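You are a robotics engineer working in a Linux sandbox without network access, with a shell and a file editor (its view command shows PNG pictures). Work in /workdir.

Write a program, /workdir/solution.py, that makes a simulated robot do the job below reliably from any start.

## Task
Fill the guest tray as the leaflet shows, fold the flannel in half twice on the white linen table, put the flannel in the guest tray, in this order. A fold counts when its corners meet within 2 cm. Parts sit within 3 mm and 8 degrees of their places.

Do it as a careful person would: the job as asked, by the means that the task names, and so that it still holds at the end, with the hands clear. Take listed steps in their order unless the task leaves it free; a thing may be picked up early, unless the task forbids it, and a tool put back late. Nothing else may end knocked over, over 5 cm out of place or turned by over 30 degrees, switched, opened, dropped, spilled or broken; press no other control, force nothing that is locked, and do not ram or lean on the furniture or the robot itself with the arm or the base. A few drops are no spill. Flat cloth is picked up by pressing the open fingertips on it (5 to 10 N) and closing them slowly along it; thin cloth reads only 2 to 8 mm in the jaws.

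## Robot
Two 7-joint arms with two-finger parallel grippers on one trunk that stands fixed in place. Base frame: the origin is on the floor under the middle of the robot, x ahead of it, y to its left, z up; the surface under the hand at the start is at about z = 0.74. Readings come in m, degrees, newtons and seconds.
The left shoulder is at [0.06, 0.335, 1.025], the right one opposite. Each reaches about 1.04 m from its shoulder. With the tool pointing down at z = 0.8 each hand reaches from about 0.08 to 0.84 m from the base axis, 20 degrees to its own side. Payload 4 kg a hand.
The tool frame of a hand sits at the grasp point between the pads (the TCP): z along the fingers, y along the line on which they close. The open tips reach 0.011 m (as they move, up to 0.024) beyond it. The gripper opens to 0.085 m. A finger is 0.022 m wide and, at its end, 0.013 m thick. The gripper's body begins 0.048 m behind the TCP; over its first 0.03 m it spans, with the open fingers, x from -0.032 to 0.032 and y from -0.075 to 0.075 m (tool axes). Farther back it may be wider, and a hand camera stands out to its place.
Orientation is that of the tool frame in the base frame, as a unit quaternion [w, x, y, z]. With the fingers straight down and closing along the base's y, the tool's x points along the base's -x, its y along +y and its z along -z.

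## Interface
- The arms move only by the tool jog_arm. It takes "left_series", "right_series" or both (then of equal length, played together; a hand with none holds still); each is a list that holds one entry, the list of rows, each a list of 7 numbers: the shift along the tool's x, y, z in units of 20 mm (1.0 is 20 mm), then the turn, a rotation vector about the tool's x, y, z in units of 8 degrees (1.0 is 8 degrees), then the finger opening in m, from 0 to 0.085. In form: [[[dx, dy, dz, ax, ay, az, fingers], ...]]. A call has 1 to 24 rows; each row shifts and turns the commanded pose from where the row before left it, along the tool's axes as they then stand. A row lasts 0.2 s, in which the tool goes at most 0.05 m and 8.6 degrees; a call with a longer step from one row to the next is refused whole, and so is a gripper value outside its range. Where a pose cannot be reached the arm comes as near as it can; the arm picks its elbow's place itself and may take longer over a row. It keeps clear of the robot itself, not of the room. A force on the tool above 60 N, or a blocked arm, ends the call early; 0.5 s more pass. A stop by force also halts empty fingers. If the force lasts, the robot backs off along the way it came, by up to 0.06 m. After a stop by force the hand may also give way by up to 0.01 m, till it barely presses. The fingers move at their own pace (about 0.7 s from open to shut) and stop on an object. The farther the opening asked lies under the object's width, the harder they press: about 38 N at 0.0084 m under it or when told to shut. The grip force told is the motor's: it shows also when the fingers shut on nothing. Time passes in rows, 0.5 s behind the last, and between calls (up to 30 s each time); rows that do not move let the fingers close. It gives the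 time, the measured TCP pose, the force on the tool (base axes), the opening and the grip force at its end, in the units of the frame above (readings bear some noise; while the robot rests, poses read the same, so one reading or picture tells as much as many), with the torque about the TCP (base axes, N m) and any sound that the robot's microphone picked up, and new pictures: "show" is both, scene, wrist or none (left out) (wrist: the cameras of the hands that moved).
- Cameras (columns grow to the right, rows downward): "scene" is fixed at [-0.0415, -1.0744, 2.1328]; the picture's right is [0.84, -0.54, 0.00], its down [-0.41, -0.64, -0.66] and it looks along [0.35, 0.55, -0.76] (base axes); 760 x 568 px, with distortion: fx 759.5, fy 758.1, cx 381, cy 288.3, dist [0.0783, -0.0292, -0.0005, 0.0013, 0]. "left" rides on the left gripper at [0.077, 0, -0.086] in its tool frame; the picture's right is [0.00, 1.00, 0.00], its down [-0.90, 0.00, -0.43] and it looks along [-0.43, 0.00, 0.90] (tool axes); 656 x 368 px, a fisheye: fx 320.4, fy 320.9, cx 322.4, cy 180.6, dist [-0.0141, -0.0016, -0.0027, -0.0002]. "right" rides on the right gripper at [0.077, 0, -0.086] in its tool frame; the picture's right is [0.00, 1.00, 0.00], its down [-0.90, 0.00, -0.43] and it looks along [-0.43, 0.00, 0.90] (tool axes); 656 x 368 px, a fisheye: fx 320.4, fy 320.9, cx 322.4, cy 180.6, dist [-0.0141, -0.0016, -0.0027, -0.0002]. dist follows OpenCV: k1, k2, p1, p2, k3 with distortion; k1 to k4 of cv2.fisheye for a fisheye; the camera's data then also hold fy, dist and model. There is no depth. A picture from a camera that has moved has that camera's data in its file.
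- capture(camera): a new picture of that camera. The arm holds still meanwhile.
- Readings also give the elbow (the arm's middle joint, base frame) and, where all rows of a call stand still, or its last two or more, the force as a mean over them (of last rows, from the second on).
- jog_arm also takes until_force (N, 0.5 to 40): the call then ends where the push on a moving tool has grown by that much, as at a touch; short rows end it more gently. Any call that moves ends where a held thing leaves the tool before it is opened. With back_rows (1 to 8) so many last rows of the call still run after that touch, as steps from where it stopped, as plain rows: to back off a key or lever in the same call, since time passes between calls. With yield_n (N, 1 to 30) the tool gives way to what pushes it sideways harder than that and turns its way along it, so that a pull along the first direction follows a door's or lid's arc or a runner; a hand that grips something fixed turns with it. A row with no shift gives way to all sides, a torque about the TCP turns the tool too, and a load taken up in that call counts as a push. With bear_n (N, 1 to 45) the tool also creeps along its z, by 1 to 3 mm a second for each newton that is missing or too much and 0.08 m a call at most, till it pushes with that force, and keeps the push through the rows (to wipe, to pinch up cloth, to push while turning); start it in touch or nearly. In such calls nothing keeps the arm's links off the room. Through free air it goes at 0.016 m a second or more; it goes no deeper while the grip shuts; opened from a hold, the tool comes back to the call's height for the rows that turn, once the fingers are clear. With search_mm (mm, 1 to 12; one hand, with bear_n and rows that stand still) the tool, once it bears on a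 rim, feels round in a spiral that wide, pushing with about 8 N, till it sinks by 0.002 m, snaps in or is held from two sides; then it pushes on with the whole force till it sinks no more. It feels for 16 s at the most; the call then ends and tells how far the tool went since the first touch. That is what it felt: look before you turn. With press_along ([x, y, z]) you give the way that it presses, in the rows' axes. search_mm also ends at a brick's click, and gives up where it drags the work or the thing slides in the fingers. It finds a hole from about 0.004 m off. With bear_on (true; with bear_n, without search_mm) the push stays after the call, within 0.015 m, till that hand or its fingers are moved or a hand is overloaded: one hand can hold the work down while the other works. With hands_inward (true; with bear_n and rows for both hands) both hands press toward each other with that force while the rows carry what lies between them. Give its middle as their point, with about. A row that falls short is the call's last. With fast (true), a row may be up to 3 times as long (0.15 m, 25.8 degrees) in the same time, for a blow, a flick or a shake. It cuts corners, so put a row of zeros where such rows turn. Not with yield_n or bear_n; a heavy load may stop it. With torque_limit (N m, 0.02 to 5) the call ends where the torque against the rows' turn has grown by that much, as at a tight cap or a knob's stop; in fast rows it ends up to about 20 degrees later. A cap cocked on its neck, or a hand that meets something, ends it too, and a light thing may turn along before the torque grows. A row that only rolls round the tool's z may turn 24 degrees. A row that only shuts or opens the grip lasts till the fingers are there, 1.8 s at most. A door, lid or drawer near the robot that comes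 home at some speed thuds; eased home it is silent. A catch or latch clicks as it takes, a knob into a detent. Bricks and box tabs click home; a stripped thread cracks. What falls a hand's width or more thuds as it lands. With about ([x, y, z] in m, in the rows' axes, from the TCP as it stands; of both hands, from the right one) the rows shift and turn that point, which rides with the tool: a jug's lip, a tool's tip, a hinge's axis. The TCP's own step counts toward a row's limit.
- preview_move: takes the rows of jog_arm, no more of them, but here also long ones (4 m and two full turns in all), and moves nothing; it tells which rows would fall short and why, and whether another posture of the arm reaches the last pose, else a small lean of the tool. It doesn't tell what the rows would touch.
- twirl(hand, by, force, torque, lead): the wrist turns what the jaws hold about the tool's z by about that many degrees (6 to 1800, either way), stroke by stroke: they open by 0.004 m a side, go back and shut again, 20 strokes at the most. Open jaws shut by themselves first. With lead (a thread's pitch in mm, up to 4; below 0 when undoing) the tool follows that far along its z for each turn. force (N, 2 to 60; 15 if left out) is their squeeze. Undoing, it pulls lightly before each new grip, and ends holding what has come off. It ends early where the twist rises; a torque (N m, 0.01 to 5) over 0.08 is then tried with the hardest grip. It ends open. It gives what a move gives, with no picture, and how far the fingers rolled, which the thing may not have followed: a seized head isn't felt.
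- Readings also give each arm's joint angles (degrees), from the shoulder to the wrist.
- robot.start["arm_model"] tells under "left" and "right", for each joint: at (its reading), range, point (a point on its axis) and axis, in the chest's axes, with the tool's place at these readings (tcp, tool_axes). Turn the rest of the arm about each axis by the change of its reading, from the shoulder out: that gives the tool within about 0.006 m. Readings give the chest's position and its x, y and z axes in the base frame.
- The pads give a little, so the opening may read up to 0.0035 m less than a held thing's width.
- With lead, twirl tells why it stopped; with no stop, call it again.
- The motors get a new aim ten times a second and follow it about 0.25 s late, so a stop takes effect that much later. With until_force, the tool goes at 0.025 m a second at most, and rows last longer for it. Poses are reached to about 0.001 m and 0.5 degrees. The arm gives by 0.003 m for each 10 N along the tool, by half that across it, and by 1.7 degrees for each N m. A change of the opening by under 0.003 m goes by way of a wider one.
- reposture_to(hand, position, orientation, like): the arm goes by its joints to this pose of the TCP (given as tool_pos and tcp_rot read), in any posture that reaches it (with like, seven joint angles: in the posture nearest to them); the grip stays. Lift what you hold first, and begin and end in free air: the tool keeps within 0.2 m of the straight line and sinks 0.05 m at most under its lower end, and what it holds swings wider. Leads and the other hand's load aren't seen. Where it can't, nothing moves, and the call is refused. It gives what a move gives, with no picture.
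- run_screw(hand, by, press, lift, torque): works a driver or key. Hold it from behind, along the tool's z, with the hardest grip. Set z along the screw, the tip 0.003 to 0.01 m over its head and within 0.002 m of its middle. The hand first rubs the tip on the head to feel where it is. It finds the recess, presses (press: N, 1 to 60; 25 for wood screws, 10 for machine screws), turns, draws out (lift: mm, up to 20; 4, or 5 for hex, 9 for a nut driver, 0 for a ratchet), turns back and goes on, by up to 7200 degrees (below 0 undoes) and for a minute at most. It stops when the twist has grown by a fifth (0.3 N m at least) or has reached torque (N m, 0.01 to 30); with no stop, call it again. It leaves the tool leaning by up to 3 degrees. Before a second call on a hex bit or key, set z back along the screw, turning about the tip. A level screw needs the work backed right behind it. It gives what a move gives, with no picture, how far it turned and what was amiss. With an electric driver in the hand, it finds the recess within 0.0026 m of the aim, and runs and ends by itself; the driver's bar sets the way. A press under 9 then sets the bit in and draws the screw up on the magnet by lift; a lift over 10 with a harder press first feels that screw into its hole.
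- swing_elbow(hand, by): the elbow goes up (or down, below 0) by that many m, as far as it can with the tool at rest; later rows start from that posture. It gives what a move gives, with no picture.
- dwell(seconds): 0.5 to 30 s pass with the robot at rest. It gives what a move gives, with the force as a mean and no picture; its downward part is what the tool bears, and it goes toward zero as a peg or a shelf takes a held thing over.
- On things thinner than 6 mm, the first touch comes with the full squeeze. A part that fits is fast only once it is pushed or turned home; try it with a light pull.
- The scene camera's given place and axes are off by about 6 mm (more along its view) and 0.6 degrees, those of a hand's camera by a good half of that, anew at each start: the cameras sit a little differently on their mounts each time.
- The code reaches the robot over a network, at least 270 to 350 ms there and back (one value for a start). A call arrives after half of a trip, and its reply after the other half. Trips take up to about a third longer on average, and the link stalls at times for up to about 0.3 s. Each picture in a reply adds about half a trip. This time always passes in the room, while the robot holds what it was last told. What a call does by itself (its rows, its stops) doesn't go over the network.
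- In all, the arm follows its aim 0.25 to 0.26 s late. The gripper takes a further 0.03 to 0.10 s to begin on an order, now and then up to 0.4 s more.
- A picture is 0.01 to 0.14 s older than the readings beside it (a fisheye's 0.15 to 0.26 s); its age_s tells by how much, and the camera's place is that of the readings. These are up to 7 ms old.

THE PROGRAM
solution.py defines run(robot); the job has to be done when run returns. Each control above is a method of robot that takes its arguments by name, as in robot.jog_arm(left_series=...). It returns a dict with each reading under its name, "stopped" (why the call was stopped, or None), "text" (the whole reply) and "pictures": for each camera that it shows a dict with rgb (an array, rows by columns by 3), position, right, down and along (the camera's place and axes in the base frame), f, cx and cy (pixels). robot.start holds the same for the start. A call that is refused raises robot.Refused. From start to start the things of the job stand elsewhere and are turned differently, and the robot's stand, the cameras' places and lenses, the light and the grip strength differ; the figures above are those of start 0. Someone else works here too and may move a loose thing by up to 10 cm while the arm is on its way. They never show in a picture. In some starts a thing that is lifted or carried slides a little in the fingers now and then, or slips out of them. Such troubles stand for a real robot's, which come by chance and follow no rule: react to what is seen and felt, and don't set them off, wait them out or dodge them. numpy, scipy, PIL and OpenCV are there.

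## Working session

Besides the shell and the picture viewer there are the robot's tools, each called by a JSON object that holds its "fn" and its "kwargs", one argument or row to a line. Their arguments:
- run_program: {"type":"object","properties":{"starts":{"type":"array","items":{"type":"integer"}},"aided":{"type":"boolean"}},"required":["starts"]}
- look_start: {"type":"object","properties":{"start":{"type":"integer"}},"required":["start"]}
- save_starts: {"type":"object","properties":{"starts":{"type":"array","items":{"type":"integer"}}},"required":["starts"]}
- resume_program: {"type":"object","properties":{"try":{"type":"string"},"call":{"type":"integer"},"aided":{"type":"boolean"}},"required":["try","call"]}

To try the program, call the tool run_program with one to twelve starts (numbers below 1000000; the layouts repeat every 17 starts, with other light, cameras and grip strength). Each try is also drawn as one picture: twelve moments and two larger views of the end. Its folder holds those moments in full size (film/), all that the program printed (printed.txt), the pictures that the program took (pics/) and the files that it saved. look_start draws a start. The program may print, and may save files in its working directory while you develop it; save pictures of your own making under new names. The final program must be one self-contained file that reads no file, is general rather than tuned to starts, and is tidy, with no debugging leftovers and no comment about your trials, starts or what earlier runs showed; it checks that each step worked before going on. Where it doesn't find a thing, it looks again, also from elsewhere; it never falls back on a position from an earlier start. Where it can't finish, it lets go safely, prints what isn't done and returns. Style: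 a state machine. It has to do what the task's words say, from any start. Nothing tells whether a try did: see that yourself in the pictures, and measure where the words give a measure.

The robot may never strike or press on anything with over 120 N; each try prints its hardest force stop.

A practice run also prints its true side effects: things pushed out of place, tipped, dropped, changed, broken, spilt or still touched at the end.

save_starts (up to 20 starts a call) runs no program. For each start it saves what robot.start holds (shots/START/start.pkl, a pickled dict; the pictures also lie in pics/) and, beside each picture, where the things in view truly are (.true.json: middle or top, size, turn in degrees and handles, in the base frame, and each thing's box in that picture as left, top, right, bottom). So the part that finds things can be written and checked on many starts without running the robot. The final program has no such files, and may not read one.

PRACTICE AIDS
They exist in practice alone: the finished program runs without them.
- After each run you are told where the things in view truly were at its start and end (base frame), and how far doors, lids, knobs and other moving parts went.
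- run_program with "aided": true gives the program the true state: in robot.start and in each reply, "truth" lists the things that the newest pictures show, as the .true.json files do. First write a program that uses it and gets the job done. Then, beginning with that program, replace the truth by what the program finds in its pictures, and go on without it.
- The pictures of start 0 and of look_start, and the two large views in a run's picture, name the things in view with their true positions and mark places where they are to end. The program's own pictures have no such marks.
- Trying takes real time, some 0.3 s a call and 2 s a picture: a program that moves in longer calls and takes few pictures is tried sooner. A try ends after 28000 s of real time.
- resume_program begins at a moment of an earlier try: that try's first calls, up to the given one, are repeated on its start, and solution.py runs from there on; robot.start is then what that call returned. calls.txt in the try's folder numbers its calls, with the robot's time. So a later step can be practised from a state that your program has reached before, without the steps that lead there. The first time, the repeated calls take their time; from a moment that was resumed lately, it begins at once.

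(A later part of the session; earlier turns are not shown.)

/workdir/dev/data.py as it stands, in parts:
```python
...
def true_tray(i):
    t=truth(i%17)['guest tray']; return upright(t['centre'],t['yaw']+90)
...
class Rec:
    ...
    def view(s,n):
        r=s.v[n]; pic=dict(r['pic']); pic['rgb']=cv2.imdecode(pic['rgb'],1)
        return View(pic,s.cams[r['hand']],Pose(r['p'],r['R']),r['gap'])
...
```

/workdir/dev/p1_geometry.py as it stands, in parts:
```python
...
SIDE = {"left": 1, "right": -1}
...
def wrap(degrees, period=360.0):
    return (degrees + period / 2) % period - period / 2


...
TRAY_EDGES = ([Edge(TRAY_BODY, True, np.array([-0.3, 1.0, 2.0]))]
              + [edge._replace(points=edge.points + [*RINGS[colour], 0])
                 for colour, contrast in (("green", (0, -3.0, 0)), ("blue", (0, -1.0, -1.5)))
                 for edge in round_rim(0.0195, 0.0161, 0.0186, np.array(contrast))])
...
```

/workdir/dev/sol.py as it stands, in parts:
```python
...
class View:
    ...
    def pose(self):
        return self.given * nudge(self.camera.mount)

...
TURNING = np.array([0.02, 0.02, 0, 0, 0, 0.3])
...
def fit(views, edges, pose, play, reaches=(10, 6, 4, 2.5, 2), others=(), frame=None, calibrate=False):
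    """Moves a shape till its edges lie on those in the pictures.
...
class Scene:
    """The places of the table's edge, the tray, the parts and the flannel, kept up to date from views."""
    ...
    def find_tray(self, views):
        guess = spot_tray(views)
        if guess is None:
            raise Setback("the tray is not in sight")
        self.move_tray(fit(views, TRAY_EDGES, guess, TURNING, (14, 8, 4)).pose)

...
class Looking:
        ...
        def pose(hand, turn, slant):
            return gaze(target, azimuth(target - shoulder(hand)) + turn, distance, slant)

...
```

```bash
cd /workdir && cat dev/data.py && cat dev/x_try.py dev/x_log.py && cat tmp/exp.py
```

```text
import sys,glob,pickle,time; sys.path.insert(0,'/workdir/dev')
from cam0 import truth, save, grid
from sol import *
NAMES={'green bottle':'small lotion bottle','blue bottle':'small conditioner bottle','orange bottle':'small shampoo bottle','jar':'cotton pad jar','lid':'jar lid','tumbler':'rinsing tumbler','dish':'guest soap dish','soap':'guest soap'}
def views(i, run='02[12]', cams=None):
    log=pickle.load(open(glob.glob(f'/workdir/runs/{run}_start{i}/views.pkl')[0],'rb'))
    cams=cams or {h:Camera() for h in SIDE}
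    return {(e['tag'],e['hand'][0]):View(e['pic'],cams[e['hand']],Pose(e['p'],e['R']),e['gap']) for e in log},cams
def true_tray(i):
    t=truth(i%17)['guest tray']; return upright(t['centre'],t['yaw']+90)
def true_part(i,name):
    t=truth(i%17)[NAMES[name]]; return upright(t['centre'],t['yaw'])
def bright(im): return np.clip(im*min(3,215/np.percentile(im,95)),0,255).astype(np.uint8)
def calibrated(i):
    p,R,cs=pickle.load(open('/workdir/tmp/calib.pkl','rb'))[i]; cams={h:Camera() for h in SIDE}
    for h in cams: cams[h].mount,cams[h].white=cs[h]
    return views(i,cams=cams)[0],cams,Pose(p,R)
def overlay(v,edges,pose,half=40,zoom=3,centre=None,reach=3,others=()):
    c=v.project(pose(edges[0].points.mean(0)) if centre is None else centre)
    im=cv2.resize(cv2.getRectSubPix(bright(v.rgb),(2*half,2*half),tuple(map(float,c))),None,fx=zoom,fy=zoom,interpolation=cv2.INTER_CUBIC)
    f=edge_points(v,edges,pose,v.silhouette(others,3),reach)
    if f:
        to=lambda q:tuple(np.round((q-c+half)*zoom-.5).astype(int).tolist())
        for q,a,ok in zip(v.project(pose(f[0])),f[2],f[3]):
            cv2.circle(im,to(q),1,(255,0,0),-1)
            if ok: cv2.circle(im,to(a),0,(0,255,0),-1)
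    return im
class Rec:
    def __init__(s,run,start):
        s.dir=sorted(glob.glob(f'/workdir/runs/{run}*_start{start}'))[-1]; d=pickle.load(open(s.dir+'/rec.pkl','rb')); s.d=d; s.v=d['views']; s.edge=d['edge']
        s.cams={h:Camera() for h in SIDE}
        for h in SIDE: s.cams[h].mount,s.cams[h].white=d['cams'][h]
    def view(s,n):
        r=s.v[n]; pic=dict(r['pic']); pic['rgb']=cv2.imdecode(pic['rgb'],1)
        return View(pic,s.cams[r['hand']],Pose(r['p'],r['R']),r['gap'])
    def scene(s,n):
        r=s.v[n]; S=Scene(); S.edge=s.edge; S.tray=r['tray'] and Pose(*r['tray'])
        for k,p in r['poses'].items(): S.parts[k].pose=p and Pose(*p)
        return S
def draw(v,sets,reach=3,text=''):
    im=bright(v.rgb).copy()
    for edges,pose,others in sets:
        f=edge_points(v,edges,pose,v.silhouette(others,3),reach)
        if f:
            for q,a,ok in zip(v.project(pose(f[0])),f[2],f[3]):
                cv2.circle(im,tuple(np.round(q).astype(int).tolist()),1,(0,255,0) if ok and np.linalg.norm(a-q)<1.3 else (255,0,0),-1)
    cv2.putText(im,text,(3,14),0,.5,(255,0,255),1); return im
def recal(R):
    for h in SIDE:
        vs=[R.view(n) for n in range(11) if R.v[n]['hand']==h]
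        m=fit(vs,TRAY_EDGES,Pose(*R.v[12]['tray']),TURNING+[0,0,.002,0,0,0],(6,4,3,2,2),calibrate=True)
    return R
def counter():
    import fcntl
    with open('/workdir/tmp/variant.txt', 'r+') as f:
        fcntl.flock(f, fcntl.LOCK_EX); n = int(f.read()); f.seek(0); f.write(str(n + 1)); return n
def until(job, state, stop, most=14):
    for _ in range(most):
        if state in (stop, State.DONE): break
        try: state = getattr(job, state.name.lower())()
        except Setback as e: job.free_hands(); state = State.ASSESS
    return state is stop
def side_peek(job, target, facing, tag, slants=(35, 45, 55)):
    opts = [(strain(h, gaze(target, facing + t, .2, s)) + abs(t) / 50 + abs(s - 55) / 30, h, facing + t, s) for h in SIDE for t in (-60, -30, 0, 30, 60) for s in slants]
    _, h, f, s = min(opts); job.park(OTHER[h]); CUR['state'] = tag
    try: job.look_from({h: gaze(target, f, .2, s)}); REC[-1]['peek'] = target
    except Setback as e: L(tag, e)
def snap(job, tag, *hands):
    job.arms.follow({h: [job.arms.tool(h)] for h in hands}, look=True); CUR['state'] = tag
    return [job.arms.view(h) for h in hands]
def corner_peek(job, tag, side):
    cs = job.quad.corners; a, b = sorted((cs[[0, 3]].mean(0), cs[[1, 2]].mean(0)), key=lambda e: e[1] * side); out = unit(b - a); c = max(cs, key=lambda c: c @ (out + [1, 0]))
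    z = TRAY_FLOOR * job.scene.over_tray(on_table(job.quad.centre)) + .007
    opts = [(strain(h, g) + abs(t) / 100, h, g) for h in SIDE for t in (-60, -30, 0, 30, 60) for g in [gaze(on_table(c - .035 * out - [.03, 0], z), azimuth(-out) + t, .19, 22)]]
    _, h, g = min(opts, key=first_of); job.park(OTHER[h]); CUR['state'] = tag
    try: job.look_from({h: g}); REC[-1]['corner'] = (on_table(c, z), out)
    except Setback as e: L(tag, e)
def span_beside(outline, point, along, aside):
    """The outline's extent along a direction, a few centimetres to one side of a point; 0 if it isn't there."""
    on, off = np.array([along, aside]) @ (outline - point).T
    on = on[(off > 0.02) & (off < 0.045)]
    if len(on) < 20:
        return 0.0
    middle = (on.min() + on.max()) / 2
    return np.median(on[on >= middle]) - np.median(on[on <= middle])


def low_peek(job, tag, side):
    cs = job.quad.corners; a, b = sorted((cs[[0, 3]].mean(0), cs[[1, 2]].mean(0)), key=lambda e: e[1] * side); out = unit(b - a); c = max(cs, key=lambda c: c @ (out + [1, 0]))
    z = TRAY_FLOOR * job.scene.over_tray(on_table(job.quad.centre)) + .007
    opts = [(strain(h, g) + abs(t + 30 * side) / 30 + (60 - s) / 8, h, g) for h in SIDE for t in range(-60, 61, 15) for s in (35, 45, 55, 60) for g in [gaze(on_table(c - .02 * out - [.02, 0], z), azimuth(-out) + t, .22 + (s - 35) / 400, s)]]
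    p, h, g = min(opts, key=first_of); job.park(OTHER[h]); CUR['state'] = tag
    try:
        if np.isfinite(p): job.look_from({h: g}); REC[-1]['corner'] = (on_table(c, z), out); job.park(h)
    except Setback as e: L(tag, e)


# ---- development logging (not part of the final program) ----
import pickle, sys, time, traceback
LOG = open('log.txt', 'w'); REC = []; CUR = {}
def L(*a):
    print('%6.1f' % CUR['job'].arms.reply['t'], *a, file=LOG, flush=True)
def ps(P): return None if P is None else (P.p, P.R)
def mm(v): return '[' + ' '.join('%.1f' % (x * 1e3) for x in v) + ']'
def dg(R): return '[' + ' '.join('%.1f' % x for x in np.degrees(Rotation.from_matrix(R).as_rotvec())) + ']'
_view = Arms.view
def view(self, hand):
    v = _view(self, hand); j = CUR['job']; v.n = len(REC)
    REC.append(dict(hand=hand, pic={k: x for k, x in self.reply['pictures'][hand].items()}, p=v.tool.p, R=v.tool.R, gap=v.opening, t=self.reply['t'],
                    tag=sys._getframe(1).f_code.co_name + '<' + sys._getframe(2).f_code.co_name, state=CUR.get('state'), part=j.part and j.part.name, hold=ps(j.hold), tray=ps(j.scene.tray),
                    poses={n: ps(p.pose) for n, p in j.scene.parts.items()}, truth=self.reply.get('truth'), flannel=j.scene.flannel, folds=j.folds, call=CUR['calls']))
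    L('view', v.n, hand, 'call', CUR['calls']); return v
Arms.view = view
_call = Arms.call
def call(self, control, **k):
    _call(self, control, **k); CUR['calls'] += 1; reply = self.reply; hands = [h for h in SIDE if h + '_series' in k or k.get('hand') == h]
    if control != 'jog_arm': L('  ' + control)
    if reply['stopped'] or any(np.linalg.norm(reply[h + '_contact_force']) > 2.5 for h in hands) or 'short' in reply['text']:
        L('  call', CUR['calls'], (reply['stopped'] or '').split('hand): ')[-1][:28], *['%s %s F%s T%s gap %.1f' % (h[0], mm(self.tool(h).p), list(map(float, reply[h + '_contact_force'])), list(map(float, reply[h + '_wrist_torque'])), self.gap(h) * 1e3) for h in hands])
    TEXT.write('--- %d\n%s\n' % (CUR['calls'], reply['text']))
TEXT = open('texts.txt', 'w'); Arms.call = call
_fit = fit
def fit(views, edges, pose, play, *a, **k):
    m = _fit(views, edges, pose, play, *a, **k); who = sys._getframe(1).f_code.co_name
    if who == 'confirm': who = sys._getframe(2).f_code.co_name
    if who not in ('sightings', 'find_standing', '<listcomp>'):
        fr = k.get('frame') or Pose(pose.p)
        d = fr.inverse() * m.pose * pose.inverse() * fr
        name = 'tray' if edges is TRAY_EDGES else next((n for n, p in CUR['job'].scene.parts.items() if p.edges[1:] and p.edges[1] is edges[-1] or p.edges is edges), '?')
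        L('  fit', who, name, [getattr(v, 'n', None) for v in views], 'share %.2f n %d' % (m.share, m.count), 'd', mm(d.p), dg(d.R))
    return m
def traced(name):
    f = getattr(Job, name)
    def g(self, *a):
        CUR['state'] = name; L(name.upper(), 'call', CUR['calls'])
        try: r = f(self, *a)
        except Setback as e:
            L('SETBACK', e); raise
        if name == 'assess':
            q = self.quad; L('  quad', self.folds, mm(q.centre), mm(q.sides), 'yaw %.1f blunt 0 ragged %.1f area %.2f' % (q.yaw, q.raggedness * 1e3, cv2.contourArea(self.scene.flannel.astype(np.float32)) / FLANNEL ** 2), r.name)
        if name == 'assess' and self.folds == 2:
            inside = self.scene.over_tray(on_table(q.centre)); REC[-1]['target'] = on_table(q.centre, .012 + .006 * inside); REC[-1]['state'] = 'tray' if inside else r.name.lower()
        if name == 'choose' and r is State.PICK:
            c = self.carry; L('  plan', self.part.name, c.hand, 'price %.1f tilt %.0f' % (c.price, 180 - c.pick.lean), '>%.0f' % (180 - c.place.lean), 'w %.3f lean %.0f>%.0f' % (c.width, self.part.pose.lean, c.goal.lean), 'facing %.0f>%.0f' % (facing_of(c.pick), facing_of(c.place)), 'from', mm(self.part.pose.p), 'to', mm(c.goal.p))
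        return r
    setattr(Job, name, g)
for s in State:
    if hasattr(Job, s.name.lower()): traced(s.name.lower())
_sightings = Scene.sightings
def sightings(self, views, part, region):
    t0 = time.process_time(); r = _sightings(self, views, part, region)
    L('  sightings', part.name, [v.n for v in views], '%.0fs' % (time.process_time() - t0), *['%s lean %.0f' % (mm(p(part.middle)), p.lean) for p in r[:3]]); return r
Scene.sightings = sightings
_rub = Job.rub
def rub(self, hand, *a, **k):
    try: _rub(self, hand, *a, **k)
    finally: L('  pinch', hand, 'gap %.1f' % (self.arms.gap(hand) * 1e3), 'tip', mm(self.arms.tool(hand)((0, 0, .024))))
Job.rub = rub
def run(robot):
    j = CUR['job'] = Job(robot); CUR['calls'] = 0
    try: globals().get('dev_run', Job.run)(j)
    except Exception as e:
        traceback.print_exc(file=LOG); LOG.flush(); print('EXC', repr(e)[:150])
    finally:
        for r in REC: r['pic']['rgb'] = cv2.imencode('.png', np.asarray(r['pic']['rgb']))[1]
        pickle.dump(dict(views=REC, cams={h: (c.mount, c.white) for h, c in j.arms.cameras.items()}, tray=ps(j.scene.tray), edge=j.scene.edge), open('rec.pkl', 'wb'))
_assess = Job.assess
def assess(self):
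    r = _assess(self)
    if self.folds == 1: CUR['side'] = np.sign(self.quad.centre[1] - self.scene.tray.p[1])
    if r is State.INSPECT:
        k = CUR['peeks'] = CUR.get('peeks', 0) + 1
        corner_peek(self, 'tray%d' % k, CUR['side']); low_peek(self, 'lowtray%d' % k, CUR['side'])
    if r is State.STOW and CUR.get('tpeeks', 0) < 2:
        k = CUR['tpeeks'] = CUR.get('tpeeks', 0) + 1
        corner_peek(self, 'table%d' % k, CUR['side'])
    if r is CUR['force']:
        CUR['force'] = None; L('FORCED UNFOLD'); self.stowed = False; LIMITS[State.ASSESS] = self.visits[State.ASSESS] + 13
        return State.UNFOLD
    return r
Job.assess = assess
def dev_run(job):
    n = counter(); CUR['force'] = [State.FOLD_AGAIN, State.SLIDE, State.INSPECT][n % 3]; L('variant', CUR['force'].name)
    LIMITS[State.ASSESS] = 16; LIMITS[State.SEARCH] = 6
    job.run()
```

```bash
cd /workdir && cat dev/p3_view.py dev/p6_scene.py && grep -n "def fit" -A62 dev/p4_fit.py
```

```text
# ---------------------------------------------------------------------------
# Pictures
# ---------------------------------------------------------------------------

# Hue, its spread, the least saturation and the greatest brightness.
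COLOURS = {"wood": (61, 6.5, 0.3, 2.0), "yellow": (76, 8.5, 0.42, 2.0), "orange": (53.5, 6.5, 0.4, 2.0),
           "brown": (45, 10, 0.16, 0.55), "pink": (26, 16, 0.12, 2.0), "green": (156, 22, 0.14, 2.0),
           "teal": (-151, 14, 0.3, 2.0), "blue": (-115, 16, 0.2, 2.0)}


def gaze(target, facing, distance, slant=0.0):
    """The tool pose whose camera looks at `target`; `slant` swings the look towards `facing`."""
    R = pointing(facing, np.degrees(np.arcsin(-CAMERA_AXIS[0])) + slant)
    return Pose(np.asarray(target) - R @ (distance * CAMERA_AXIS + CAMERA), R)


class Camera:
    """What is learnt about one hand camera: how it sits on its mount, and its colour cast."""

    def __init__(self):
        self.mount = np.zeros(6)
        self.white = None


def nudge(step):
    """The small motion given by a shift and a rotation vector."""
    return Pose(step[:3], Rotation.from_rotvec(step[3:]).as_matrix())


class Sheet:
    """A raster on the table: rows run along x, columns along y."""

    def __init__(self, low, high, cell):
        self.low, self.cell = np.array(low[:2]), cell
        self.xy = np.stack(np.meshgrid(*(np.arange(a, b, cell) for a, b in zip(low[:2], high[:2])), indexing="ij"), -1)

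    def points(self, height):
        return np.dstack([self.xy, np.full(self.xy.shape[:2], TABLE + height)])

    def lay(self, views, image_of, height):
        """The views' images as they fall on the plane at `height`, averaged, and where any is seen."""
        total, count = np.zeros((2, *self.xy.shape[:2]), np.float32)
        for view in views:
            pixels = view.project(self.points(height))
            seen = view.sees(pixels)
            total += seen * view.sample(image_of(view).astype(np.float32), pixels)
            count += seen
        return total / np.maximum(count, 1), count > 0

    def stencil(self, prism, yaw, reach):
        """The distance from the prism's side for the cells around a middle one."""
        ticks = np.arange(-int(reach / self.cell), int(reach / self.cell) + 1) * self.cell
        return distance_to_side(prism, np.stack(np.meshgrid(ticks, ticks, indexing="ij"), -1) @ rot("z", yaw)[:2, :2])


class View:
    """One picture of a hand camera."""

    def __init__(self, picture, camera, tool, opening):
        self.rgb, self.camera, self.tool = np.asarray(picture["rgb"]), camera, tool
        # The place that comes with the picture is offset against the tool's reading, which the hand goes by.
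        self.given = Pose(tool(CAMERA), np.array([picture[k] for k in ("right", "down", "along")]).T)
        self.focal = np.array([picture["f"], picture["fy"]])
        self.centre = np.array([picture["cx"], picture["cy"]])
        self.warp = np.r_[np.asarray(picture["dist"])[::-1], 1.0]
        self.opening = opening
        self.clear = self.clear_of_hand()
        self.tones = self.balanced()

    @property
    def pose(self):
        return self.given * nudge(self.camera.mount)

    def project(self, points, mount=None):
        pose = self.pose if mount is None else self.given * nudge(mount)
        local = pose.inverse()(points)
        radius = np.hypot(local[..., 0], local[..., 1]) + 1e-12
        angle = np.arctan2(radius, local[..., 2])
        bent = angle * np.polyval(self.warp, np.minimum(angle, 1.3) ** 2)
        return local[..., :2] * (bent / radius)[..., None] * self.focal + self.centre

    def silhouette(self, clouds, grow=0):
        """The pixels covered by convex clouds of points."""
        mask = np.zeros(self.rgb.shape[:2], np.uint8)
        for cloud in clouds:
            cv2.fillConvexPoly(mask, cv2.convexHull(np.round(self.project(cloud)).astype(np.int32)), 1)
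        return cv2.dilate(mask, np.ones((2 * grow + 1,) * 2, np.uint8)) > 0

    def clear_of_hand(self):
        """The pixels that show the room rather than the hand or the lens's rim."""
        y, tip = self.opening / 2, tip_reach(self.opening)
        clouds = [self.tool(list(product(*box))) for box in hand_boxes(self.opening)[:6]]
        clouds.append(self.tool(list(product((-0.02, 0.02), (-0.035, 0.035), (-0.052, -0.07)))))
        for side in (-1, 1):
            link = [(x, side * at, z) for x in (-0.019, 0.019) for at, z in
                    ((y, tip - 0.044), (y + 0.014, tip - 0.044), (0.006, -0.077), (0.02, -0.077))]
            clouds.append(self.tool(link))
        rows, columns = np.indices(self.rgb.shape[:2])
        inside = np.hypot(columns - self.centre[0], rows - self.centre[1]) < 315
        inside[:3] = inside[-3:] = False
        return inside & ~self.silhouette(clouds, 4 if self.camera.mount.any() else 14)

    def balanced(self):
        """Brightness, red against green and yellow against blue, with the table's white as (1, 0, 0)."""
        smooth = cv2.GaussianBlur(self.rgb.astype(np.float32), (0, 0), 0.7)
        if self.camera.white is None:
            pixels = self.project(Sheet((0.45, -0.5), (0.78, 0.6), 0.01).points(0.0))
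            colours = self.sample(smooth, pixels[self.sees(pixels)])
            white = np.median(colours[colours[:, 2] >= np.percentile(colours[:, 2], 70)], axis=0)
            self.camera.white = white / white.mean()
        red, green, blue = cv2.split(smooth / self.camera.white)
        level = max(10.0, np.percentile(np.maximum(red, green)[self.clear], 75))
        return np.dstack([(red + green + blue) / 3, red - green, (red + green) / 2 - blue]) / np.float32(level)

    @cached_property
    def colours(self):
        """Hue, saturation and brightness of each pixel."""
        light, reddish, yellowish = cv2.split(cv2.GaussianBlur(self.tones, (0, 0), 1.0))
        return np.degrees(np.arctan2(yellowish, reddish)), np.hypot(reddish, yellowish) / (light + 0.04), light

    def coloured(self, name):
        """The pixels that have the named colour."""
        hue, saturation, light = self.colours
        if name == "white":
            return (saturation < 0.15) & (light > 0.3)
        middle, spread, least, brightest = COLOURS[name]
        return (np.abs(wrap(hue - middle)) < spread) & (saturation > least) & (light < brightest)

    def sample(self, image, pixels):
        flat = pixels.reshape(-1, 2).astype(np.float32)
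        padded = np.resize(flat, (-(-len(flat) // 1024), 1024, 2))
        values = cv2.remap(image, padded[..., 0], padded[..., 1], cv2.INTER_LINEAR)
        return values.reshape(-1, *image.shape[2:])[:len(flat)].reshape(pixels.shape[:-1] + image.shape[2:])

    def sees(self, pixels, mask=None):
        return self.sample((self.clear if mask is None else mask).astype(np.uint8), pixels) > 0


# ---------------------------------------------------------------------------
# What is known of the table
# ---------------------------------------------------------------------------

class Setback(Exception):
    """A step did not turn out as it should."""


class Scene:
    """The places of the table's edge, the tray, the parts and the flannel, kept up to date from views."""

    def __init__(self):
        self.edge = None
        self.tray = None
        self.flannel = None
        self.filled = False
        self.parts = {part.name: part for part in leaflet_parts()}

    def seats(self, part):
        """The poses in which a part is in its place; the lid and the soap go by what holds them."""
        seat = self.tray * Pose(part.seat, rot("z", 90))
        holder = self.holder(part)
        if holder:
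            seat = seat.shifted((holder.pose.p - self.tray(holder.seat)) * [1, 1, 0] * (0.5 if part.drop else 1))
        return [seat, seat * Pose(R=rot("z", 180))] if part.oblong else [seat]

    def holder(self, part):
        return next((other for other in self.parts.values()
                     if other.seat[:2] == part.seat[:2] and other.seat[2] < part.seat[2] and self.seated(other)), None)

    def seated(self, part):
        """Whether the part is known to be in its place; all but the soap are guided there by their seats."""
        def fits(seat):
            miss = part.pose(part.middle) - seat(part.middle)
            return (np.linalg.norm(miss[:2]) < play and abs(miss[2]) < 0.004
                    and (part.pose.angle_to(seat) if part.oblong else part.pose.lean) < 7)

        play = 0.005 if not part.drop else 0.0035 if self.filled else 0.0025
        return part.pose is not None and any(map(fits, self.seats(part)))

    def waiting(self):
        """The parts that are not in their places."""
        return [part for part in self.parts.values() if not self.seated(part)]

    def next_part(self):
        """The part to take next: one that has fallen over, else the leaflet's next; of the bottles, the one that goes farthest."""
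        def rank(part):
            return (part.pose.lean < 7, part.step, not self.over_tray(part.pose.p),
                    -np.linalg.norm(self.tray(part.seat) - shoulder("right")))

        return min(self.waiting(), key=rank, default=None)

    def neighbours(self, part):
        """The parts that may be in the hand's way to a part, the nearest first."""
        distances = {other: np.linalg.norm(other.pose(other.middle) - part.pose(part.middle))
                     for other in self.parts.values() if other is not part and not self.covered(other)}
        return [other for other in sorted(distances, key=distances.get) if distances[other] < 0.08]

    def covered(self, part):
        """Whether another part lies on this one."""
        offsets = [other.pose(other.middle) - part.pose(part.middle) for other in self.parts.values() if other.pose]
        return any(np.linalg.norm(offset[:2]) < 0.025 and offset[2] > 0.005 for offset in offsets)

    def stops(self, part):
        """Free points at which a part can be set down for a while: in the compartment, and the nearest on the table."""
        taken = [other.pose(other.middle)[:2] for other in self.parts.values() if other.pose and other is not part]
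        taken += [] if self.flannel is None else list(self.flannel)
        spots = [on_table((self.edge + x, y)) for x, y in product((0.16, 0.24, 0.32), np.arange(-0.56, 0.0, 0.07))]
        spots = sorted((spot for spot in spots if not self.over_tray(spot, 0.06)),
                       key=lambda spot: np.linalg.norm(spot - part.pose.p))
        return [spot for spot in [self.tray(COMPARTMENT)] + spots
                if all(np.linalg.norm(spot[:2] - xy) > 0.085 for xy in taken)][:5]

    def over_tray(self, point, margin=0.0):
        return bool(np.all(np.abs(self.tray.inverse()(point)[:2]) < TRAY_HALF + margin))

    def in_compartment(self, places):
        """Whether all the places lie within the walls of the flannel's compartment."""
        local = self.tray.inverse()([on_table(xy) for xy in places]) - COMPARTMENT
        return bool(np.all(np.abs(local[:, :2]) < WALL))

    def clouds(self):
        """The bodies of the parts whose places are known."""
        return [part.pose(cloud) for part in self.parts.values() if part.pose for cloud in part.bodies]

    def before(self, views, part, pose):
        """The bodies of the other parts that may hide a part at `pose` in the views."""
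        def nearer(other):
            return any(np.linalg.norm(other.pose(other.middle) - view.pose.p) < np.linalg.norm(pose(part.middle) - view.pose.p)
                       for view in views)

        return [other.pose(cloud) for other in self.parts.values() if other.pose and other is not part and nearer(other)
                for cloud in other.bodies]

    def clutter(self, moving=None):
        clutter = Clutter(self.edge)
        for offset, prism in TRAY_PRISMS:
            clutter.add(self.tray * Pose(offset), [prism], 0.002 if prism.wall else 0.008)
        for part in self.parts.values():
            if part.pose and part is not moving:
                clutter.add(part.pose, part.prisms, 0.008 if moving and part is self.holder(moving) else 0.0)
        return clutter

    def move_tray(self, pose):
        """Notes a new pose of the tray; what is in it has gone along."""
        for part in self.parts.values():
            if self.tray and part.pose and self.over_tray(part.pose.p):
                part.pose = pose * self.tray.inverse() * part.pose
        self.tray = pose

    def find_tray(self, views):
        guess = spot_tray(views)
        if guess is None:
            raise Setback("the tray is not in sight")
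        self.move_tray(fit(views, TRAY_EDGES, guess, TURNING, (14, 8, 4)).pose)

    def check_tray(self, views, others=()):
        """Fits the tray anew; the others are what may hide it besides the parts."""
        match = fit(views, TRAY_EDGES, self.tray, TURNING, (8, 4, 2.5, 2), self.clouds() + list(others))
        if match.share < 0.55 and match.count > 30:
            raise Setback("the tray is not where it was")
        if match.count > 120:
            self.move_tray(match.pose)

    def check_part(self, views, part):
        """Fits a part anew near its known place and tells whether it is there."""
        match = confirm(views, part, part.pose, self.before(views, part, part.pose))
        part.pose = match.pose if match else part.pose
        return match is not None

    def region(self):
        """The corners of the part of the table that things may get to."""
        return np.array([(self.edge, WORKSPACE[0][1]), (self.edge + 0.66, self.tray.p[1] + 0.4)])

    def find_standing(self, views, part):
        """Looks for a part that stands on the table, and notes its pose if there is no doubt about it."""
        part.pose = None
        spots = spot_part(views, part, 0, 0.0, self.region(), self.clouds() + [self.tray(TRAY_BODY)])
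        matches = [confirm(views, part, spot, self.before(views, part, spot)) for spot in spots if not self.over_tray(spot.p)]
        best = max(filter(None, matches), key=lambda match: match.share, default=None)
        part.pose = best.pose if best and best.share > 0.6 else None

    def sightings(self, views, part, region):
        """The poses, of any kind, in which the part shows in the region: the likeliest first, and one for each place."""
        part.pose, options = None, []
        tray = self.tray(TRAY_BODY)[:, :2]
        on_tray = np.array([np.maximum(region[0], tray.min(0)), np.minimum(region[1], tray.max(0))])
        supports = {0.0: region}
        if np.all(on_tray[1] > on_tray[0]):
            supports.update(dict.fromkeys((TRAY_FLOOR, TRAY_DECK, part.seat[2]), on_tray))
        for rest, height in product(part.rests, supports):
            others = (self.clouds() if part.white else []) + ([] if height else [self.tray(TRAY_BODY)])
            for spot in spot_part(views, part, rest, height, supports[height], others):
                for play, bonus in ((0.0, 0.08), (RISING, 0.04), (TIPPING, 0.0)):
                    match = confirm(views, part, spot, self.before(views, part, spot), play)
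                    if match and match.share > 0.55:
                        options.append((match.share + bonus + 0.08 * (match.pose.lean < 45), match.pose))
        poses = []
        for _, pose in sorted(options, key=first_of, reverse=True):
            if all(np.linalg.norm(pose(part.middle) - other(part.middle)) > 0.05 for other in poses):
                poses.append(pose)
        return poses

    def find_flannel(self, views, height=LAYER):
        """Notes the flannel's outline on the table and tells whether it is seen."""
        region = ((self.edge + 0.01, WORKSPACE[0][1]), (self.edge + 0.5, WORKSPACE[1][1]))
        outline = flannel_outline(views, region, self.clouds() + [self.tray(TRAY_BODY)], height)
        self.flannel = self.flannel if outline is None else outline
        return outline is not None
68:def fit(views, edges, pose, play, reaches=(10, 6, 4, 2.5, 2), others=(), frame=None, calibrate=False):
69-    """Moves a shape till its edges lie on those in the pictures.
70-
71-    `play` counts along the axes of `frame`, else the shape's own.  `others` are clouds
72-    that may hide it.  With `calibrate` the cameras' mounts are fitted as well.
73-    """
74-    frame = frame or pose
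75-    inner = frame.inverse() * pose
76-    cameras = list({view.camera: None for view in views}) if calibrate else []
77-    scale = np.concatenate([play] + [MOUNT_PLAY] * len(cameras))
78-    free = np.flatnonzero(scale)
79-    state = np.concatenate([np.zeros(6)] + [camera.mount for camera in cameras])
80-    hidden = [view.silhouette(others, 3) for view in views]
81-
82-    def misses(state):
83-        moved = frame * nudge(state[:6]) * inner
84-        mounts = dict(zip(cameras, state[6:].reshape(-1, 6)))
85-        return np.concatenate([np.sum((view.project(moved(points), mounts.get(view.camera)) - aims) * normals, axis=1)
86-                               for view, (points, normals, aims, _) in sightings])
87-
88-    for reach in reaches:
89-        sightings = [(view, edge_points(view, edges, pose, mask, reach)) for view, mask in zip(views, hidden)]
90-        sightings = [(view, found) for view, found in sightings if found]
91-        if not sightings:
92-            return Match(pose, 0.0, 0)
93-        valid = np.concatenate([found[3] for _, found in sightings])
94-        miss = misses(state)
95-        slopes = np.array([misses(state + 1e-3 * scale * (np.arange(len(state)) == i)) - miss for i in free]).T * 1e3
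96-        step = np.zeros(len(free))
97-        for _ in range(4):
98-            weights = valid / (1 + ((miss + slopes @ step) / max(0.5, reach / 4)) ** 2)
99-            step = -np.linalg.solve(slopes.T * weights @ slopes + np.eye(len(free)),
100-                                    slopes.T * weights @ miss + state[free] / scale[free])
101-        state[free] += step * scale[free]
102-        pose = frame * nudge(state[:6]) * inner
103-        for camera, mount in zip(cameras, state[6:].reshape(-1, 6)):
104-            camera.mount = mount.copy()
105-    return Match(pose, float(np.mean(valid & (np.abs(misses(state)) < 1.3))), len(valid))
106-
107-
108-# ---------------------------------------------------------------------------
109-# Finding the table's edge, the tray and the parts
110-# ---------------------------------------------------------------------------
111-
112-WORKSPACE = ((0.28, -0.78), (1.06, 0.8))
113-
114-
115-def peaks(sheet, evidence, kernels, count):
116-    """The poses at which a kernel (given for each yaw) fits the evidence best, with their scores."""
117-    scores = np.array([cv2.filter2D(evidence, -1, kernel.astype(np.float32), borderType=cv2.BORDER_CONSTANT)
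118-                       for kernel in kernels.values()])
119-    best, found = scores.max(0), []
120-    for _ in range(count):
121-        cell = np.unravel_index(np.argmax(best), best.shape)
122-        found.append((upright(sheet.xy[cell], list(kernels)[np.argmax(scores[:, cell[0], cell[1]])]), best[cell]))
123-        best = np.where(np.linalg.norm(sheet.xy - sheet.xy[cell], axis=-1) < 0.03, -np.inf, best)
124-    return found
125-
126-
127-def balance(positive, negative):
128-    return positive / positive.sum() - negative / negative.sum()
129-
130-
```

```bash
cd /workdir && cat > dev/t_cal.py <<'E'
from data import *
import re
for d in sorted(glob.glob('/workdir/runs/05[279]_start*'))[int(sys.argv[1])::2]:
    run,start=re.match(r'.*/(\d+)_start(\d+)',d).groups(); start=int(start)
    R=Rec(run,start)
    for h in SIDE: R.cams[h].mount=np.zeros(6)
    vs=[R.view(n) for n in range(11)]
    S=Scene(); S.find_tray(vs[:4])
    m=fit(vs,TRAY_EDGES,S.tray,TURNING,(20,14,8,5,3,2,2),calibrate=True)
    T=true_tray(start)
    print(run,start,'share %.2f'%m.share,'d',np.round((m.pose.p-T.p)*1e3,1),'yaw %.2f'%wrap(m.pose.yaw-T.yaw),*[np.round(c.mount[:3]*1e3,1) for c in R.cams.values()],flush=True)
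E
(timeout 500 python3 dev/t_cal.py 0 > tmp/c0.txt 2>&1 &) ; timeout 500 python3 dev/t_cal.py 1 > tmp/c1.txt 2>&1; sleep 3; cat tmp/c0.txt tmp/c1.txt | sort
```

```text
052 18 share 0.96 d [0.3 0.1 0. ] yaw -0.39 [ 0.7 -0.4  2.5] [0.5 1.3 0.2]
052 19 share 0.95 d [-0.3  0.2  0. ] yaw 0.27 [-1.6  0.1 -1.8] [ 2.  -0.9  7.8]
052 20 share 0.91 d [0.5 0.4 0. ] yaw -0.27 [ 0.   3.4 -4.4] [ 1.2 -2.1  2.4]
052 22 share 0.95 d [0.1 0.4 0. ] yaw 0.17 [-2.4  3.1  1. ] [-1.1 -4.6  5.5]
052 23 share 0.96 d [-0.6  0.3  0. ] yaw 0.32 [-1.3 -1.2  4.6] [-0.3 -2.1 -6.6]
052 25 share 0.96 d [-0.2 -0.2  0. ] yaw -0.16 [ 0.5  0.8 -1. ] [ 1.3  2.9 -1. ]
052 26 share 0.93 d [-0.2 -0.1  0. ] yaw -0.20 [ 1.3 -1.9  2. ] [ 0.8  1.  -8.2]
052 28 share 0.95 d [0.4 0.9 0. ] yaw -0.15 [ 0.3 -1.3 -3. ] [4.9 0.7 4.1]
052 30 share 0.92 d [ 0.3 -0.2  0. ] yaw 0.22 [-1.1  2.4 -8.4] [ 4.2 -2.1 -7.2]
052 32 share 0.96 d [-0.4 -0.2  0. ] yaw 0.31 [2.3 4.8 0.2] [1.3 0.4 2.1]
052 33 share 0.98 d [-0.1 -0.8  0. ] yaw -0.48 [ 5.2 -2.9 -0.3] [-1.2 -0.   1. ]
052 38 share 0.93 d [ 0.1 -0.1  0. ] yaw -0.12 [ 2.4 -0.5  3.1] [-1.7  0.1  1.4]
057 119 share 0.95 d [0.4 0.2 0. ] yaw -0.60 [0.4 1.3 6.2] [ 0.3  1.3 -3. ]
057 123 share 0.93 d [-0.1  0.2  0. ] yaw -0.19 [-0.1  0.9 -0.9] [-0.1 -0.3  0.4]
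057 124 share 0.96 d [-0.3  0.6  0. ] yaw 0.28 [ 2.3 -0.4 -2.3] [-0.3  2.8 -3.1]
057 127 share 0.93 d [-0.8 -0.4  0. ] yaw -0.23 [-1.6  5.3 -2.6] [1.4 0.2 3.2]
057 129 share 0.95 d [-0.6 -0.4  0. ] yaw 0.13 [2.5 0.8 1.7] [-0.8  0.8 -8.2]
057 130 share 0.96 d [0.2 0.3 0. ] yaw -0.18 [ 2.2 -1.5 -1.6] [-1.8 -2.5  7.7]
057 131 share 0.97 d [ 0.  -0.1  0. ] yaw 0.52 [-4.  -0.1  3. ] [-2.   1.3  3. ]
057 133 share 0.98 d [-0.4 -0.7  0. ] yaw 0.47 [-1.7  0.3 -3.3] [-1.2 -0.4 -4. ]
057 136 share 0.96 d [ 0.7 -0.1  0. ] yaw -0.57 [ 0.2 -0.9 -2.9] [-4.6 -0.1 -5.4]
057 140 share 0.94 d [-0.2  0.1  0. ] yaw -0.19 [ 2.7  0.1 -5.2] [ 4.6 -0.  -2.6]
057 141 share 0.94 d [-0.7  0.6  0. ] yaw 0.22 [ 1.4  1.  -0. ] [4.  0.1 0.6]
057 144 share 0.94 d [-0.2 -0.7  0. ] yaw -0.22 [-0.8  2.4  3.1] [-1.4 -1.8 -3.6]
059 170 share 0.95 d [-0.  -0.1  0. ] yaw -0.64 [ 2.8  0.8 -2.7] [-0.5 -0.2 -4.1]
059 171 share 0.92 d [-0.1 -0.7  0. ] yaw -0.25 [ 4.4  0.7 -1.4] [0.8 1.6 0.4]
059 172 share 0.92 d [-0.6 -0.1  0. ] yaw 0.29 [-1.  -0.6  1.7] [-3.1 -1.9 -6.7]
059 173 share 0.95 d [ 0.4 -0.2  0. ] yaw -0.12 [ 0.6  1.5 -1.6] [-5.4 -1.  -0.9]
059 174 share 0.95 d [ 0.6 -0.2  0. ] yaw -0.18 [2.9 3.5 4.1] [ 3.5  0.1 -2.6]
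059 176 share 0.96 d [0.2 0.5 0. ] yaw 0.35 [-0.8  1.   1.4] [-0.  -3.6 -5.7]
059 177 share 0.97 d [-0.4 -0.4  0. ] yaw 0.32 [-1.4  3.8 -8. ] [ 3.  -0.3 -2.3]
059 179 share 0.95 d [ 0.1 -0.4  0. ] yaw -0.18 [-0.5  1.5  3.7] [-0.  -0.8  0.8]
059 183 share 0.91 d [-0.2 -0.2  0. ] yaw 0.29 [-3.1 -2.5 -4.2] [ 2.  -1.8  6. ]
059 184 share 0.95 d [-0.5 -0.2  0. ] yaw 0.42 [ 0.6 -0.7  2.3] [ 2.3 -1.3  2. ]
059 185 share 0.96 d [ 0.1 -0.3  0. ] yaw 0.44 [-0.4 -0.1 -6.4] [ 2.6 -4.5 -5.3]
059 186 share 0.96 d [-0.  -0.1  0. ] yaw -0.44 [2.4 1.  3.8] [-5.4 -1.4 -4.8]
```

```bash
cd /workdir && cat dev/peek_show.py dev/zoom_show.py; sed -n 150,313p dev/p2_plan.py
```

```text
import sys; sys.path.insert(0,'/workdir/dev')
from data import *
# usage: peek_show.py RUN ncols tags starts... : the open far corner from the close peek, 10 mm grid (up = far side, left = away from the crease)
run=sys.argv[1]; nc=int(sys.argv[2]); tags=sys.argv[3].split(','); N=1400//nc; H=.035; rows=[]
for st in sys.argv[4:]:
    R=Rec(run,st)
    for n,r in enumerate(R.v):
        if r['state'] not in tags or 'corner' not in r: continue
        c,out=map(np.array,r['corner']); v=R.view(n); far=np.array([out[1],-out[0]]); far*=np.sign(far[0])
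        c=c-np.r_[.012*(out+far),0]
        a=np.linspace(H,-H,N); A,B=np.meshgrid(a,a,indexing='ij'); P=c+A[...,None]*np.r_[far,0]+B[...,None]*np.r_[out,0]
        im=v.sample(bright(v.rgb),v.project(P)).astype(np.float32); im=np.clip(im+1.5*(im-cv2.GaussianBlur(im,(0,0),6)),0,255).astype(np.uint8)
        for g in np.arange(0,N,N/7):
            for q in np.arange(0,N,N/7): cv2.circle(im,(int(g),int(q)),1,(255,0,0),-1)
        d=(c[:2]-v.pose.p[:2])/(v.pose.p[2]-c[2])*.01
        cv2.arrowedLine(im,(N-40,N-20),(int(N-40-d@out*N/2/H),int(N-20-d@far*N/2/H)),(0,0,255),1)
        var=[l.split()[-1] for l in open(f'/workdir/runs/{run}_start{st}/log.txt') if 'variant' in l]
        cv2.putText(im,f'{st} {r["state"]} {var[0] if var else ""}',(3,12),0,.45,(255,0,255),1); rows.append(im)
save('a',grid(rows,nc))
import sys; sys.path.insert(0,'/workdir/dev')
from data import *
# usage: zoom_show.py RUN ncols tags starts... : raw pictures enlarged round the open corner; the bar is 20 mm there
run=sys.argv[1]; nc=int(sys.argv[2]); tags=sys.argv[3].split(','); N=1400//nc; rows=[]
for st in sys.argv[4:]:
    R=Rec(run,st)
    for n,r in enumerate(R.v):
        if r['state'] not in tags or 'corner' not in r: continue
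        c,out=map(np.array,r['corner']); v=R.view(n); c=c-np.r_[.012*out+[.012,0],0]; k=v.focal[0]/np.linalg.norm(c-v.pose.p); h=.036*k; p=v.project(c)
        im=cv2.warpAffine(bright(v.rgb),np.array([[N/2/h,0,N/2-p[0]*N/2/h],[0,N/2/h,N/2-p[1]*N/2/h]]),(N,N),flags=cv2.INTER_CUBIC).astype(np.float32)
        im=np.clip(im+1.2*(im-cv2.GaussianBlur(im,(0,0),5)),0,255).astype(np.uint8); cv2.line(im,(5,N-4),(5+int(N*20/72),N-4),(0,0,255),2)
        var=[l.split()[-1] for l in open(f'/workdir/runs/{run}_start{st}/log.txt') if 'variant' in l]
        cv2.putText(im,f'{st} {r["state"]} {var[0] if var else ""} {np.degrees(np.arccos(-v.pose.R[2,2])):.0f}',(3,12),0,.45,(255,0,255),1); rows.append(im)
save('a',grid(rows,nc))
            if np.linalg.norm((pose.p - target)[:2]) < 0.25 + max(prism[:2]):
                least = np.minimum(least, distance_to(prism, pose.inverse()(points)) + slack)
        return least.min(-1)


def grasp(grip, facing, tilt):
    """The tool's pose in the part's frame."""
    R = pointing(facing, tilt)
    bite = 0.011 if grip.low > 0.02 else BITE
    height = grip.low + bite * np.cos(np.radians(tilt)) + PAD_HALF * np.sin(np.radians(tilt))
    return Pose(np.array([*grip.xy, height]) - (tip_reach(grip.width) - bite) * R[:, 2], R)


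def aloft(tool, part, pose):
    """The tool lifted till the part, which it holds at `pose`, is at cruising height."""
    return tool.raised(CRUISE - part.foot(pose))


def grasp_prices(hand, part, pose, tools, opening, clutter):
    """The price of each tool pose for taking the part at `pose`, or leaving it there."""
    prices = np.array([max(strain(hand, tool), strain(hand, aloft(tool, part, pose))) for tool in tools])
    usable = np.flatnonzero(np.isfinite(prices))
    if len(usable):
        shape = hand_points(min(WIDE, opening))
        points = np.array([tools[i](shape) for i in usable])
        room = clutter.clearance(points, pose.p)
        inside = np.min([distance_to(prism, pose.inverse()(points)).min(-1) for prism in part.prisms], axis=0)
        prices[usable] += np.where((room < 0.003) | (inside < 0.001), np.inf,
                                   (np.maximum(0.013 - room, 0) / 0.006) ** 2)
    return prices


def cheapest(carries, part, source):
    """The cheapest of the carries in which the arm also gets from one end to the other."""
    for carry in sorted(carries, key=first_of):
        way = sweep(carry.hand, aloft(carry.pick, part, source), aloft(carry.place, part, carry.goal))
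        if np.isfinite(carry.price) and all(np.isfinite(strain(carry.hand, tool)) for tool in way):
            return carry
    return None


def plan_carry(hands, part, source, goals, clutter, sunk=False):
    """The cheapest way to bring a standing part from `source`, where it may be `sunk` into its seat, to one of `goals`."""
    carries, grips = [], [grip for grip in part.grips if grip.low > sunk * part.depth]
    for hand, grip, tilt in product(hands, grips, TILTS):
        opening = grip.width + (PLACE_PLAY if sunk else PICK_PLAY)
        holds = [grasp(grip, facing, tilt) for facing in grip.facings or range(0, 360, 10)]
        picks = [source * hold for hold in holds]
        pick_prices = grasp_prices(hand, part, source, picks, opening, clutter)
        for goal in goals if np.isfinite(pick_prices).any() else ():
            places = [goal.raised(part.drop) * hold for hold in holds]
            place_prices = grasp_prices(hand, part, goal, places, grip.width + PLACE_PLAY, clutter)
            pairs = ([(i, i) for i in range(len(holds))] if grip.facings else
                     product(np.argsort(pick_prices)[:4], np.argsort(place_prices)[:4]))
            for i, j in pairs:
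                turn = abs(wrap(facing_of(picks[i]) - facing_of(places[j])))
                carries.append(Carry(grip.price + tilt / 50 + turn / 400 + pick_prices[i] + place_prices[j], hand,
                                     grip.width, opening, picks[i], places[j], Pose(goal.p, places[j].R @ holds[i].R.T)))
    return cheapest(carries, part, source)


def fallen_grasps(part):
    """Tool poses that close across the middle of a fallen part, level or nearly, with the widths that they hold."""
    pose, up = part.pose, part.pose.R[2]
    around = (0, 90, 180, 270) if part.oblong else azimuth(up) + np.array([0, 70, 90, 110, 180, 250, 270, 290])
    for axis in [heading(angle) for angle in around] + [UP, -UP]:
        extent, closing = part.cloud @ axis, pose.R @ axis
        if abs(closing[2]) > 0.35 or np.ptp(extent) > WIDE - 0.005:
            continue
        middle = pose(part.middle + ((extent.min() + extent.max()) / 2 - part.middle @ axis) * axis)
        for tilt in range(-40, 71, 10):
            R = pointing(azimuth(closing) + 90, tilt, -np.degrees(np.arcsin(closing[2])))
            tool = Pose(middle - (tip_reach(np.ptp(extent)) - BITE) * R[:, 2], R)
            lowest = tool(hand_points(min(WIDE, np.ptp(extent) + PLACE_PLAY)))[:, 2].min()
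            yield tool.raised(np.clip(part.foot(pose) + 0.003 - lowest, 0.0, 0.005)), np.ptp(extent)


def plan_turn(hands, part, angle, stops, clutter):
    """The cheapest way to turn a fallen part upwards by `angle` and leave it at one of the points `stops`.

    A part that is left lying gets its top to the right, from where it is easy to set up.
    """
    source, carries = part.pose, []
    for hand, (pick, width), sense in product(hands, fallen_grasps(part), (-1, 1) if angle else (0,)):
        turn = Rotation.from_rotvec(sense * angle * heading(facing_of(pick) + 90), degrees=True).as_matrix()
        turned, hold = Pose(R=turn @ source.R), source.inverse() * pick
        if turned.lean > source.lean - angle + 15 or (turn @ pick.R)[2, 2] > -0.3:
            continue
        pick_price = grasp_prices(hand, part, source, [pick], width + PICK_PLAY, clutter)[0] + cramp(hand, pick)
        for stop, yaw in product(stops, range(-180, 180, 45)) if np.isfinite(pick_price) else ():
            goal = part.resting(stop, rot("z", yaw) @ turned.R, stop[2] - TABLE)
            place = goal * hold
            price = grasp_prices(hand, part, goal, [place], width + PLACE_PLAY, clutter)[0] + cramp(hand, place)
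            price += abs(yaw) / 400 + 3 * abs(pick.R[2, 1]) + 3 * (goal.lean > 80) * (1 + goal.R[1, 2])
            carries.append(Carry(pick_price + price, hand, width, width + PICK_PLAY, pick, place, goal))
    return cheapest(carries, part, source)


# ---------------------------------------------------------------------------
# Planning the hands' poses at the flannel
# ---------------------------------------------------------------------------

# How the fingers take the flannel: their opening, how far the inner one is from the edge, how much higher
# it stands than the outer one, the most that the hand leans for that, and the push.
Pinch = namedtuple("Pinch", "opening bite step lean force")
HEM = Pinch(0.045, 0.032, 0.0026, 6, 8)       # one layer at its edge
PLEAT = Pinch(0.036, 0.05, 0.0, 0, 7)         # the top layer alone
END = Pinch(0.064, 0.055, 0.0064, 10, 10)     # two layers at their edge
BACK = Pinch(0.07, 0.045, 0.013, 20, 10)      # four layers at their crease
PLEATS = [PLEAT, Pinch(0.042, 0.06, 0.0, 0, 8), Pinch(0.05, 0.07, 0.0, 0, 9)]

Stance = namedtuple("Stance", "price tool tilt")


def pose_prices(hand, tools, clutter, opening):
    """What each tool pose costs in strain and in nearness to things."""
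    prices = np.array([strain(hand, tool) for tool in tools])
    usable = np.flatnonzero(np.isfinite(prices))
    if len(usable):
        points = np.array([tools[i](hand_points(opening)) for i in usable])
        points[..., 2] = np.maximum(points[..., 2], TABLE + 0.015)
        prices[usable] += (np.maximum(0.02 - clutter.clearance(points, tools[0].p), 0) / 0.01) ** 2
    return prices


def leaning(xy, height, towards, lean, facing, tilt):
    """A tool pose that closes along the azimuth `towards`, the fingertips trailing the hand by the angle `lean`.

    The camera faces to the left or right of that way (`facing` is 90 or -90).
    """
    R = rot("z", towards) @ rot("y", lean) @ pointing(facing, tilt)
    return Pose(on_table(xy, height) - tip_reach(0.0) * R[:, 2], R)


def hem_stance(hand, xy, height, inward, width, clutter, pitches=range(0, 35, 5)):
    """The easiest pose for a hand that holds a hem, facing the other hand `width` away, its price and its tilt."""
    tilts = [tilt for tilt in range(0, 55, 5) if tilt == 50 or width / 2 > heading(tilt) @ (0.094, -0.1, 0) + 0.017]
    stances = list(product(tilts, pitches))
    tools = [leaning(xy, height, inward, -pitch, -90 * SIDE[hand], tilt) for tilt, pitch in stances]
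    prices = pose_prices(hand, tools, clutter, 0.04) + [(abs(tilt - 20) + pitch) / 20 for tilt, pitch in stances]
    best = np.argmin(prices)
    return Stance(prices[best], tools[best], stances[best][0])


def pinching(pinch, edge, inward, facing, tilt):
    """The waypoints for a pinch at a point of the flannel's edge: the inner finger stays and the outer one comes to it."""
    return [(leaning(edge + (pinch.bite - gap / 2) * heading(inward)[:2], 0.0, inward,
                     -min(pinch.lean, np.degrees(pinch.step / (gap + FINGER))), facing, tilt), gap)
            for gap in np.linspace(pinch.opening, 0, int(pinch.opening / 0.004) + 1)]


def away(towards):
    """The facing (90 or -90) at which a hand that works across the table has its camera away from the robot."""
    return -90 if heading(towards)[1] > 0 else 90


def drawing(way, origin, towards, facing, tilt, lean=0):
    """The waypoints for a way that gives the fingertips' distances from `origin`, their heights and the openings."""
    return [(leaning(origin + on * heading(towards)[:2], height, towards, lean, facing, tilt), opening)
            for on, height, opening in way]


def way_price(hand, way, clutter):
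    """The price of the worst among a way's first, middle and last waypoints."""
```

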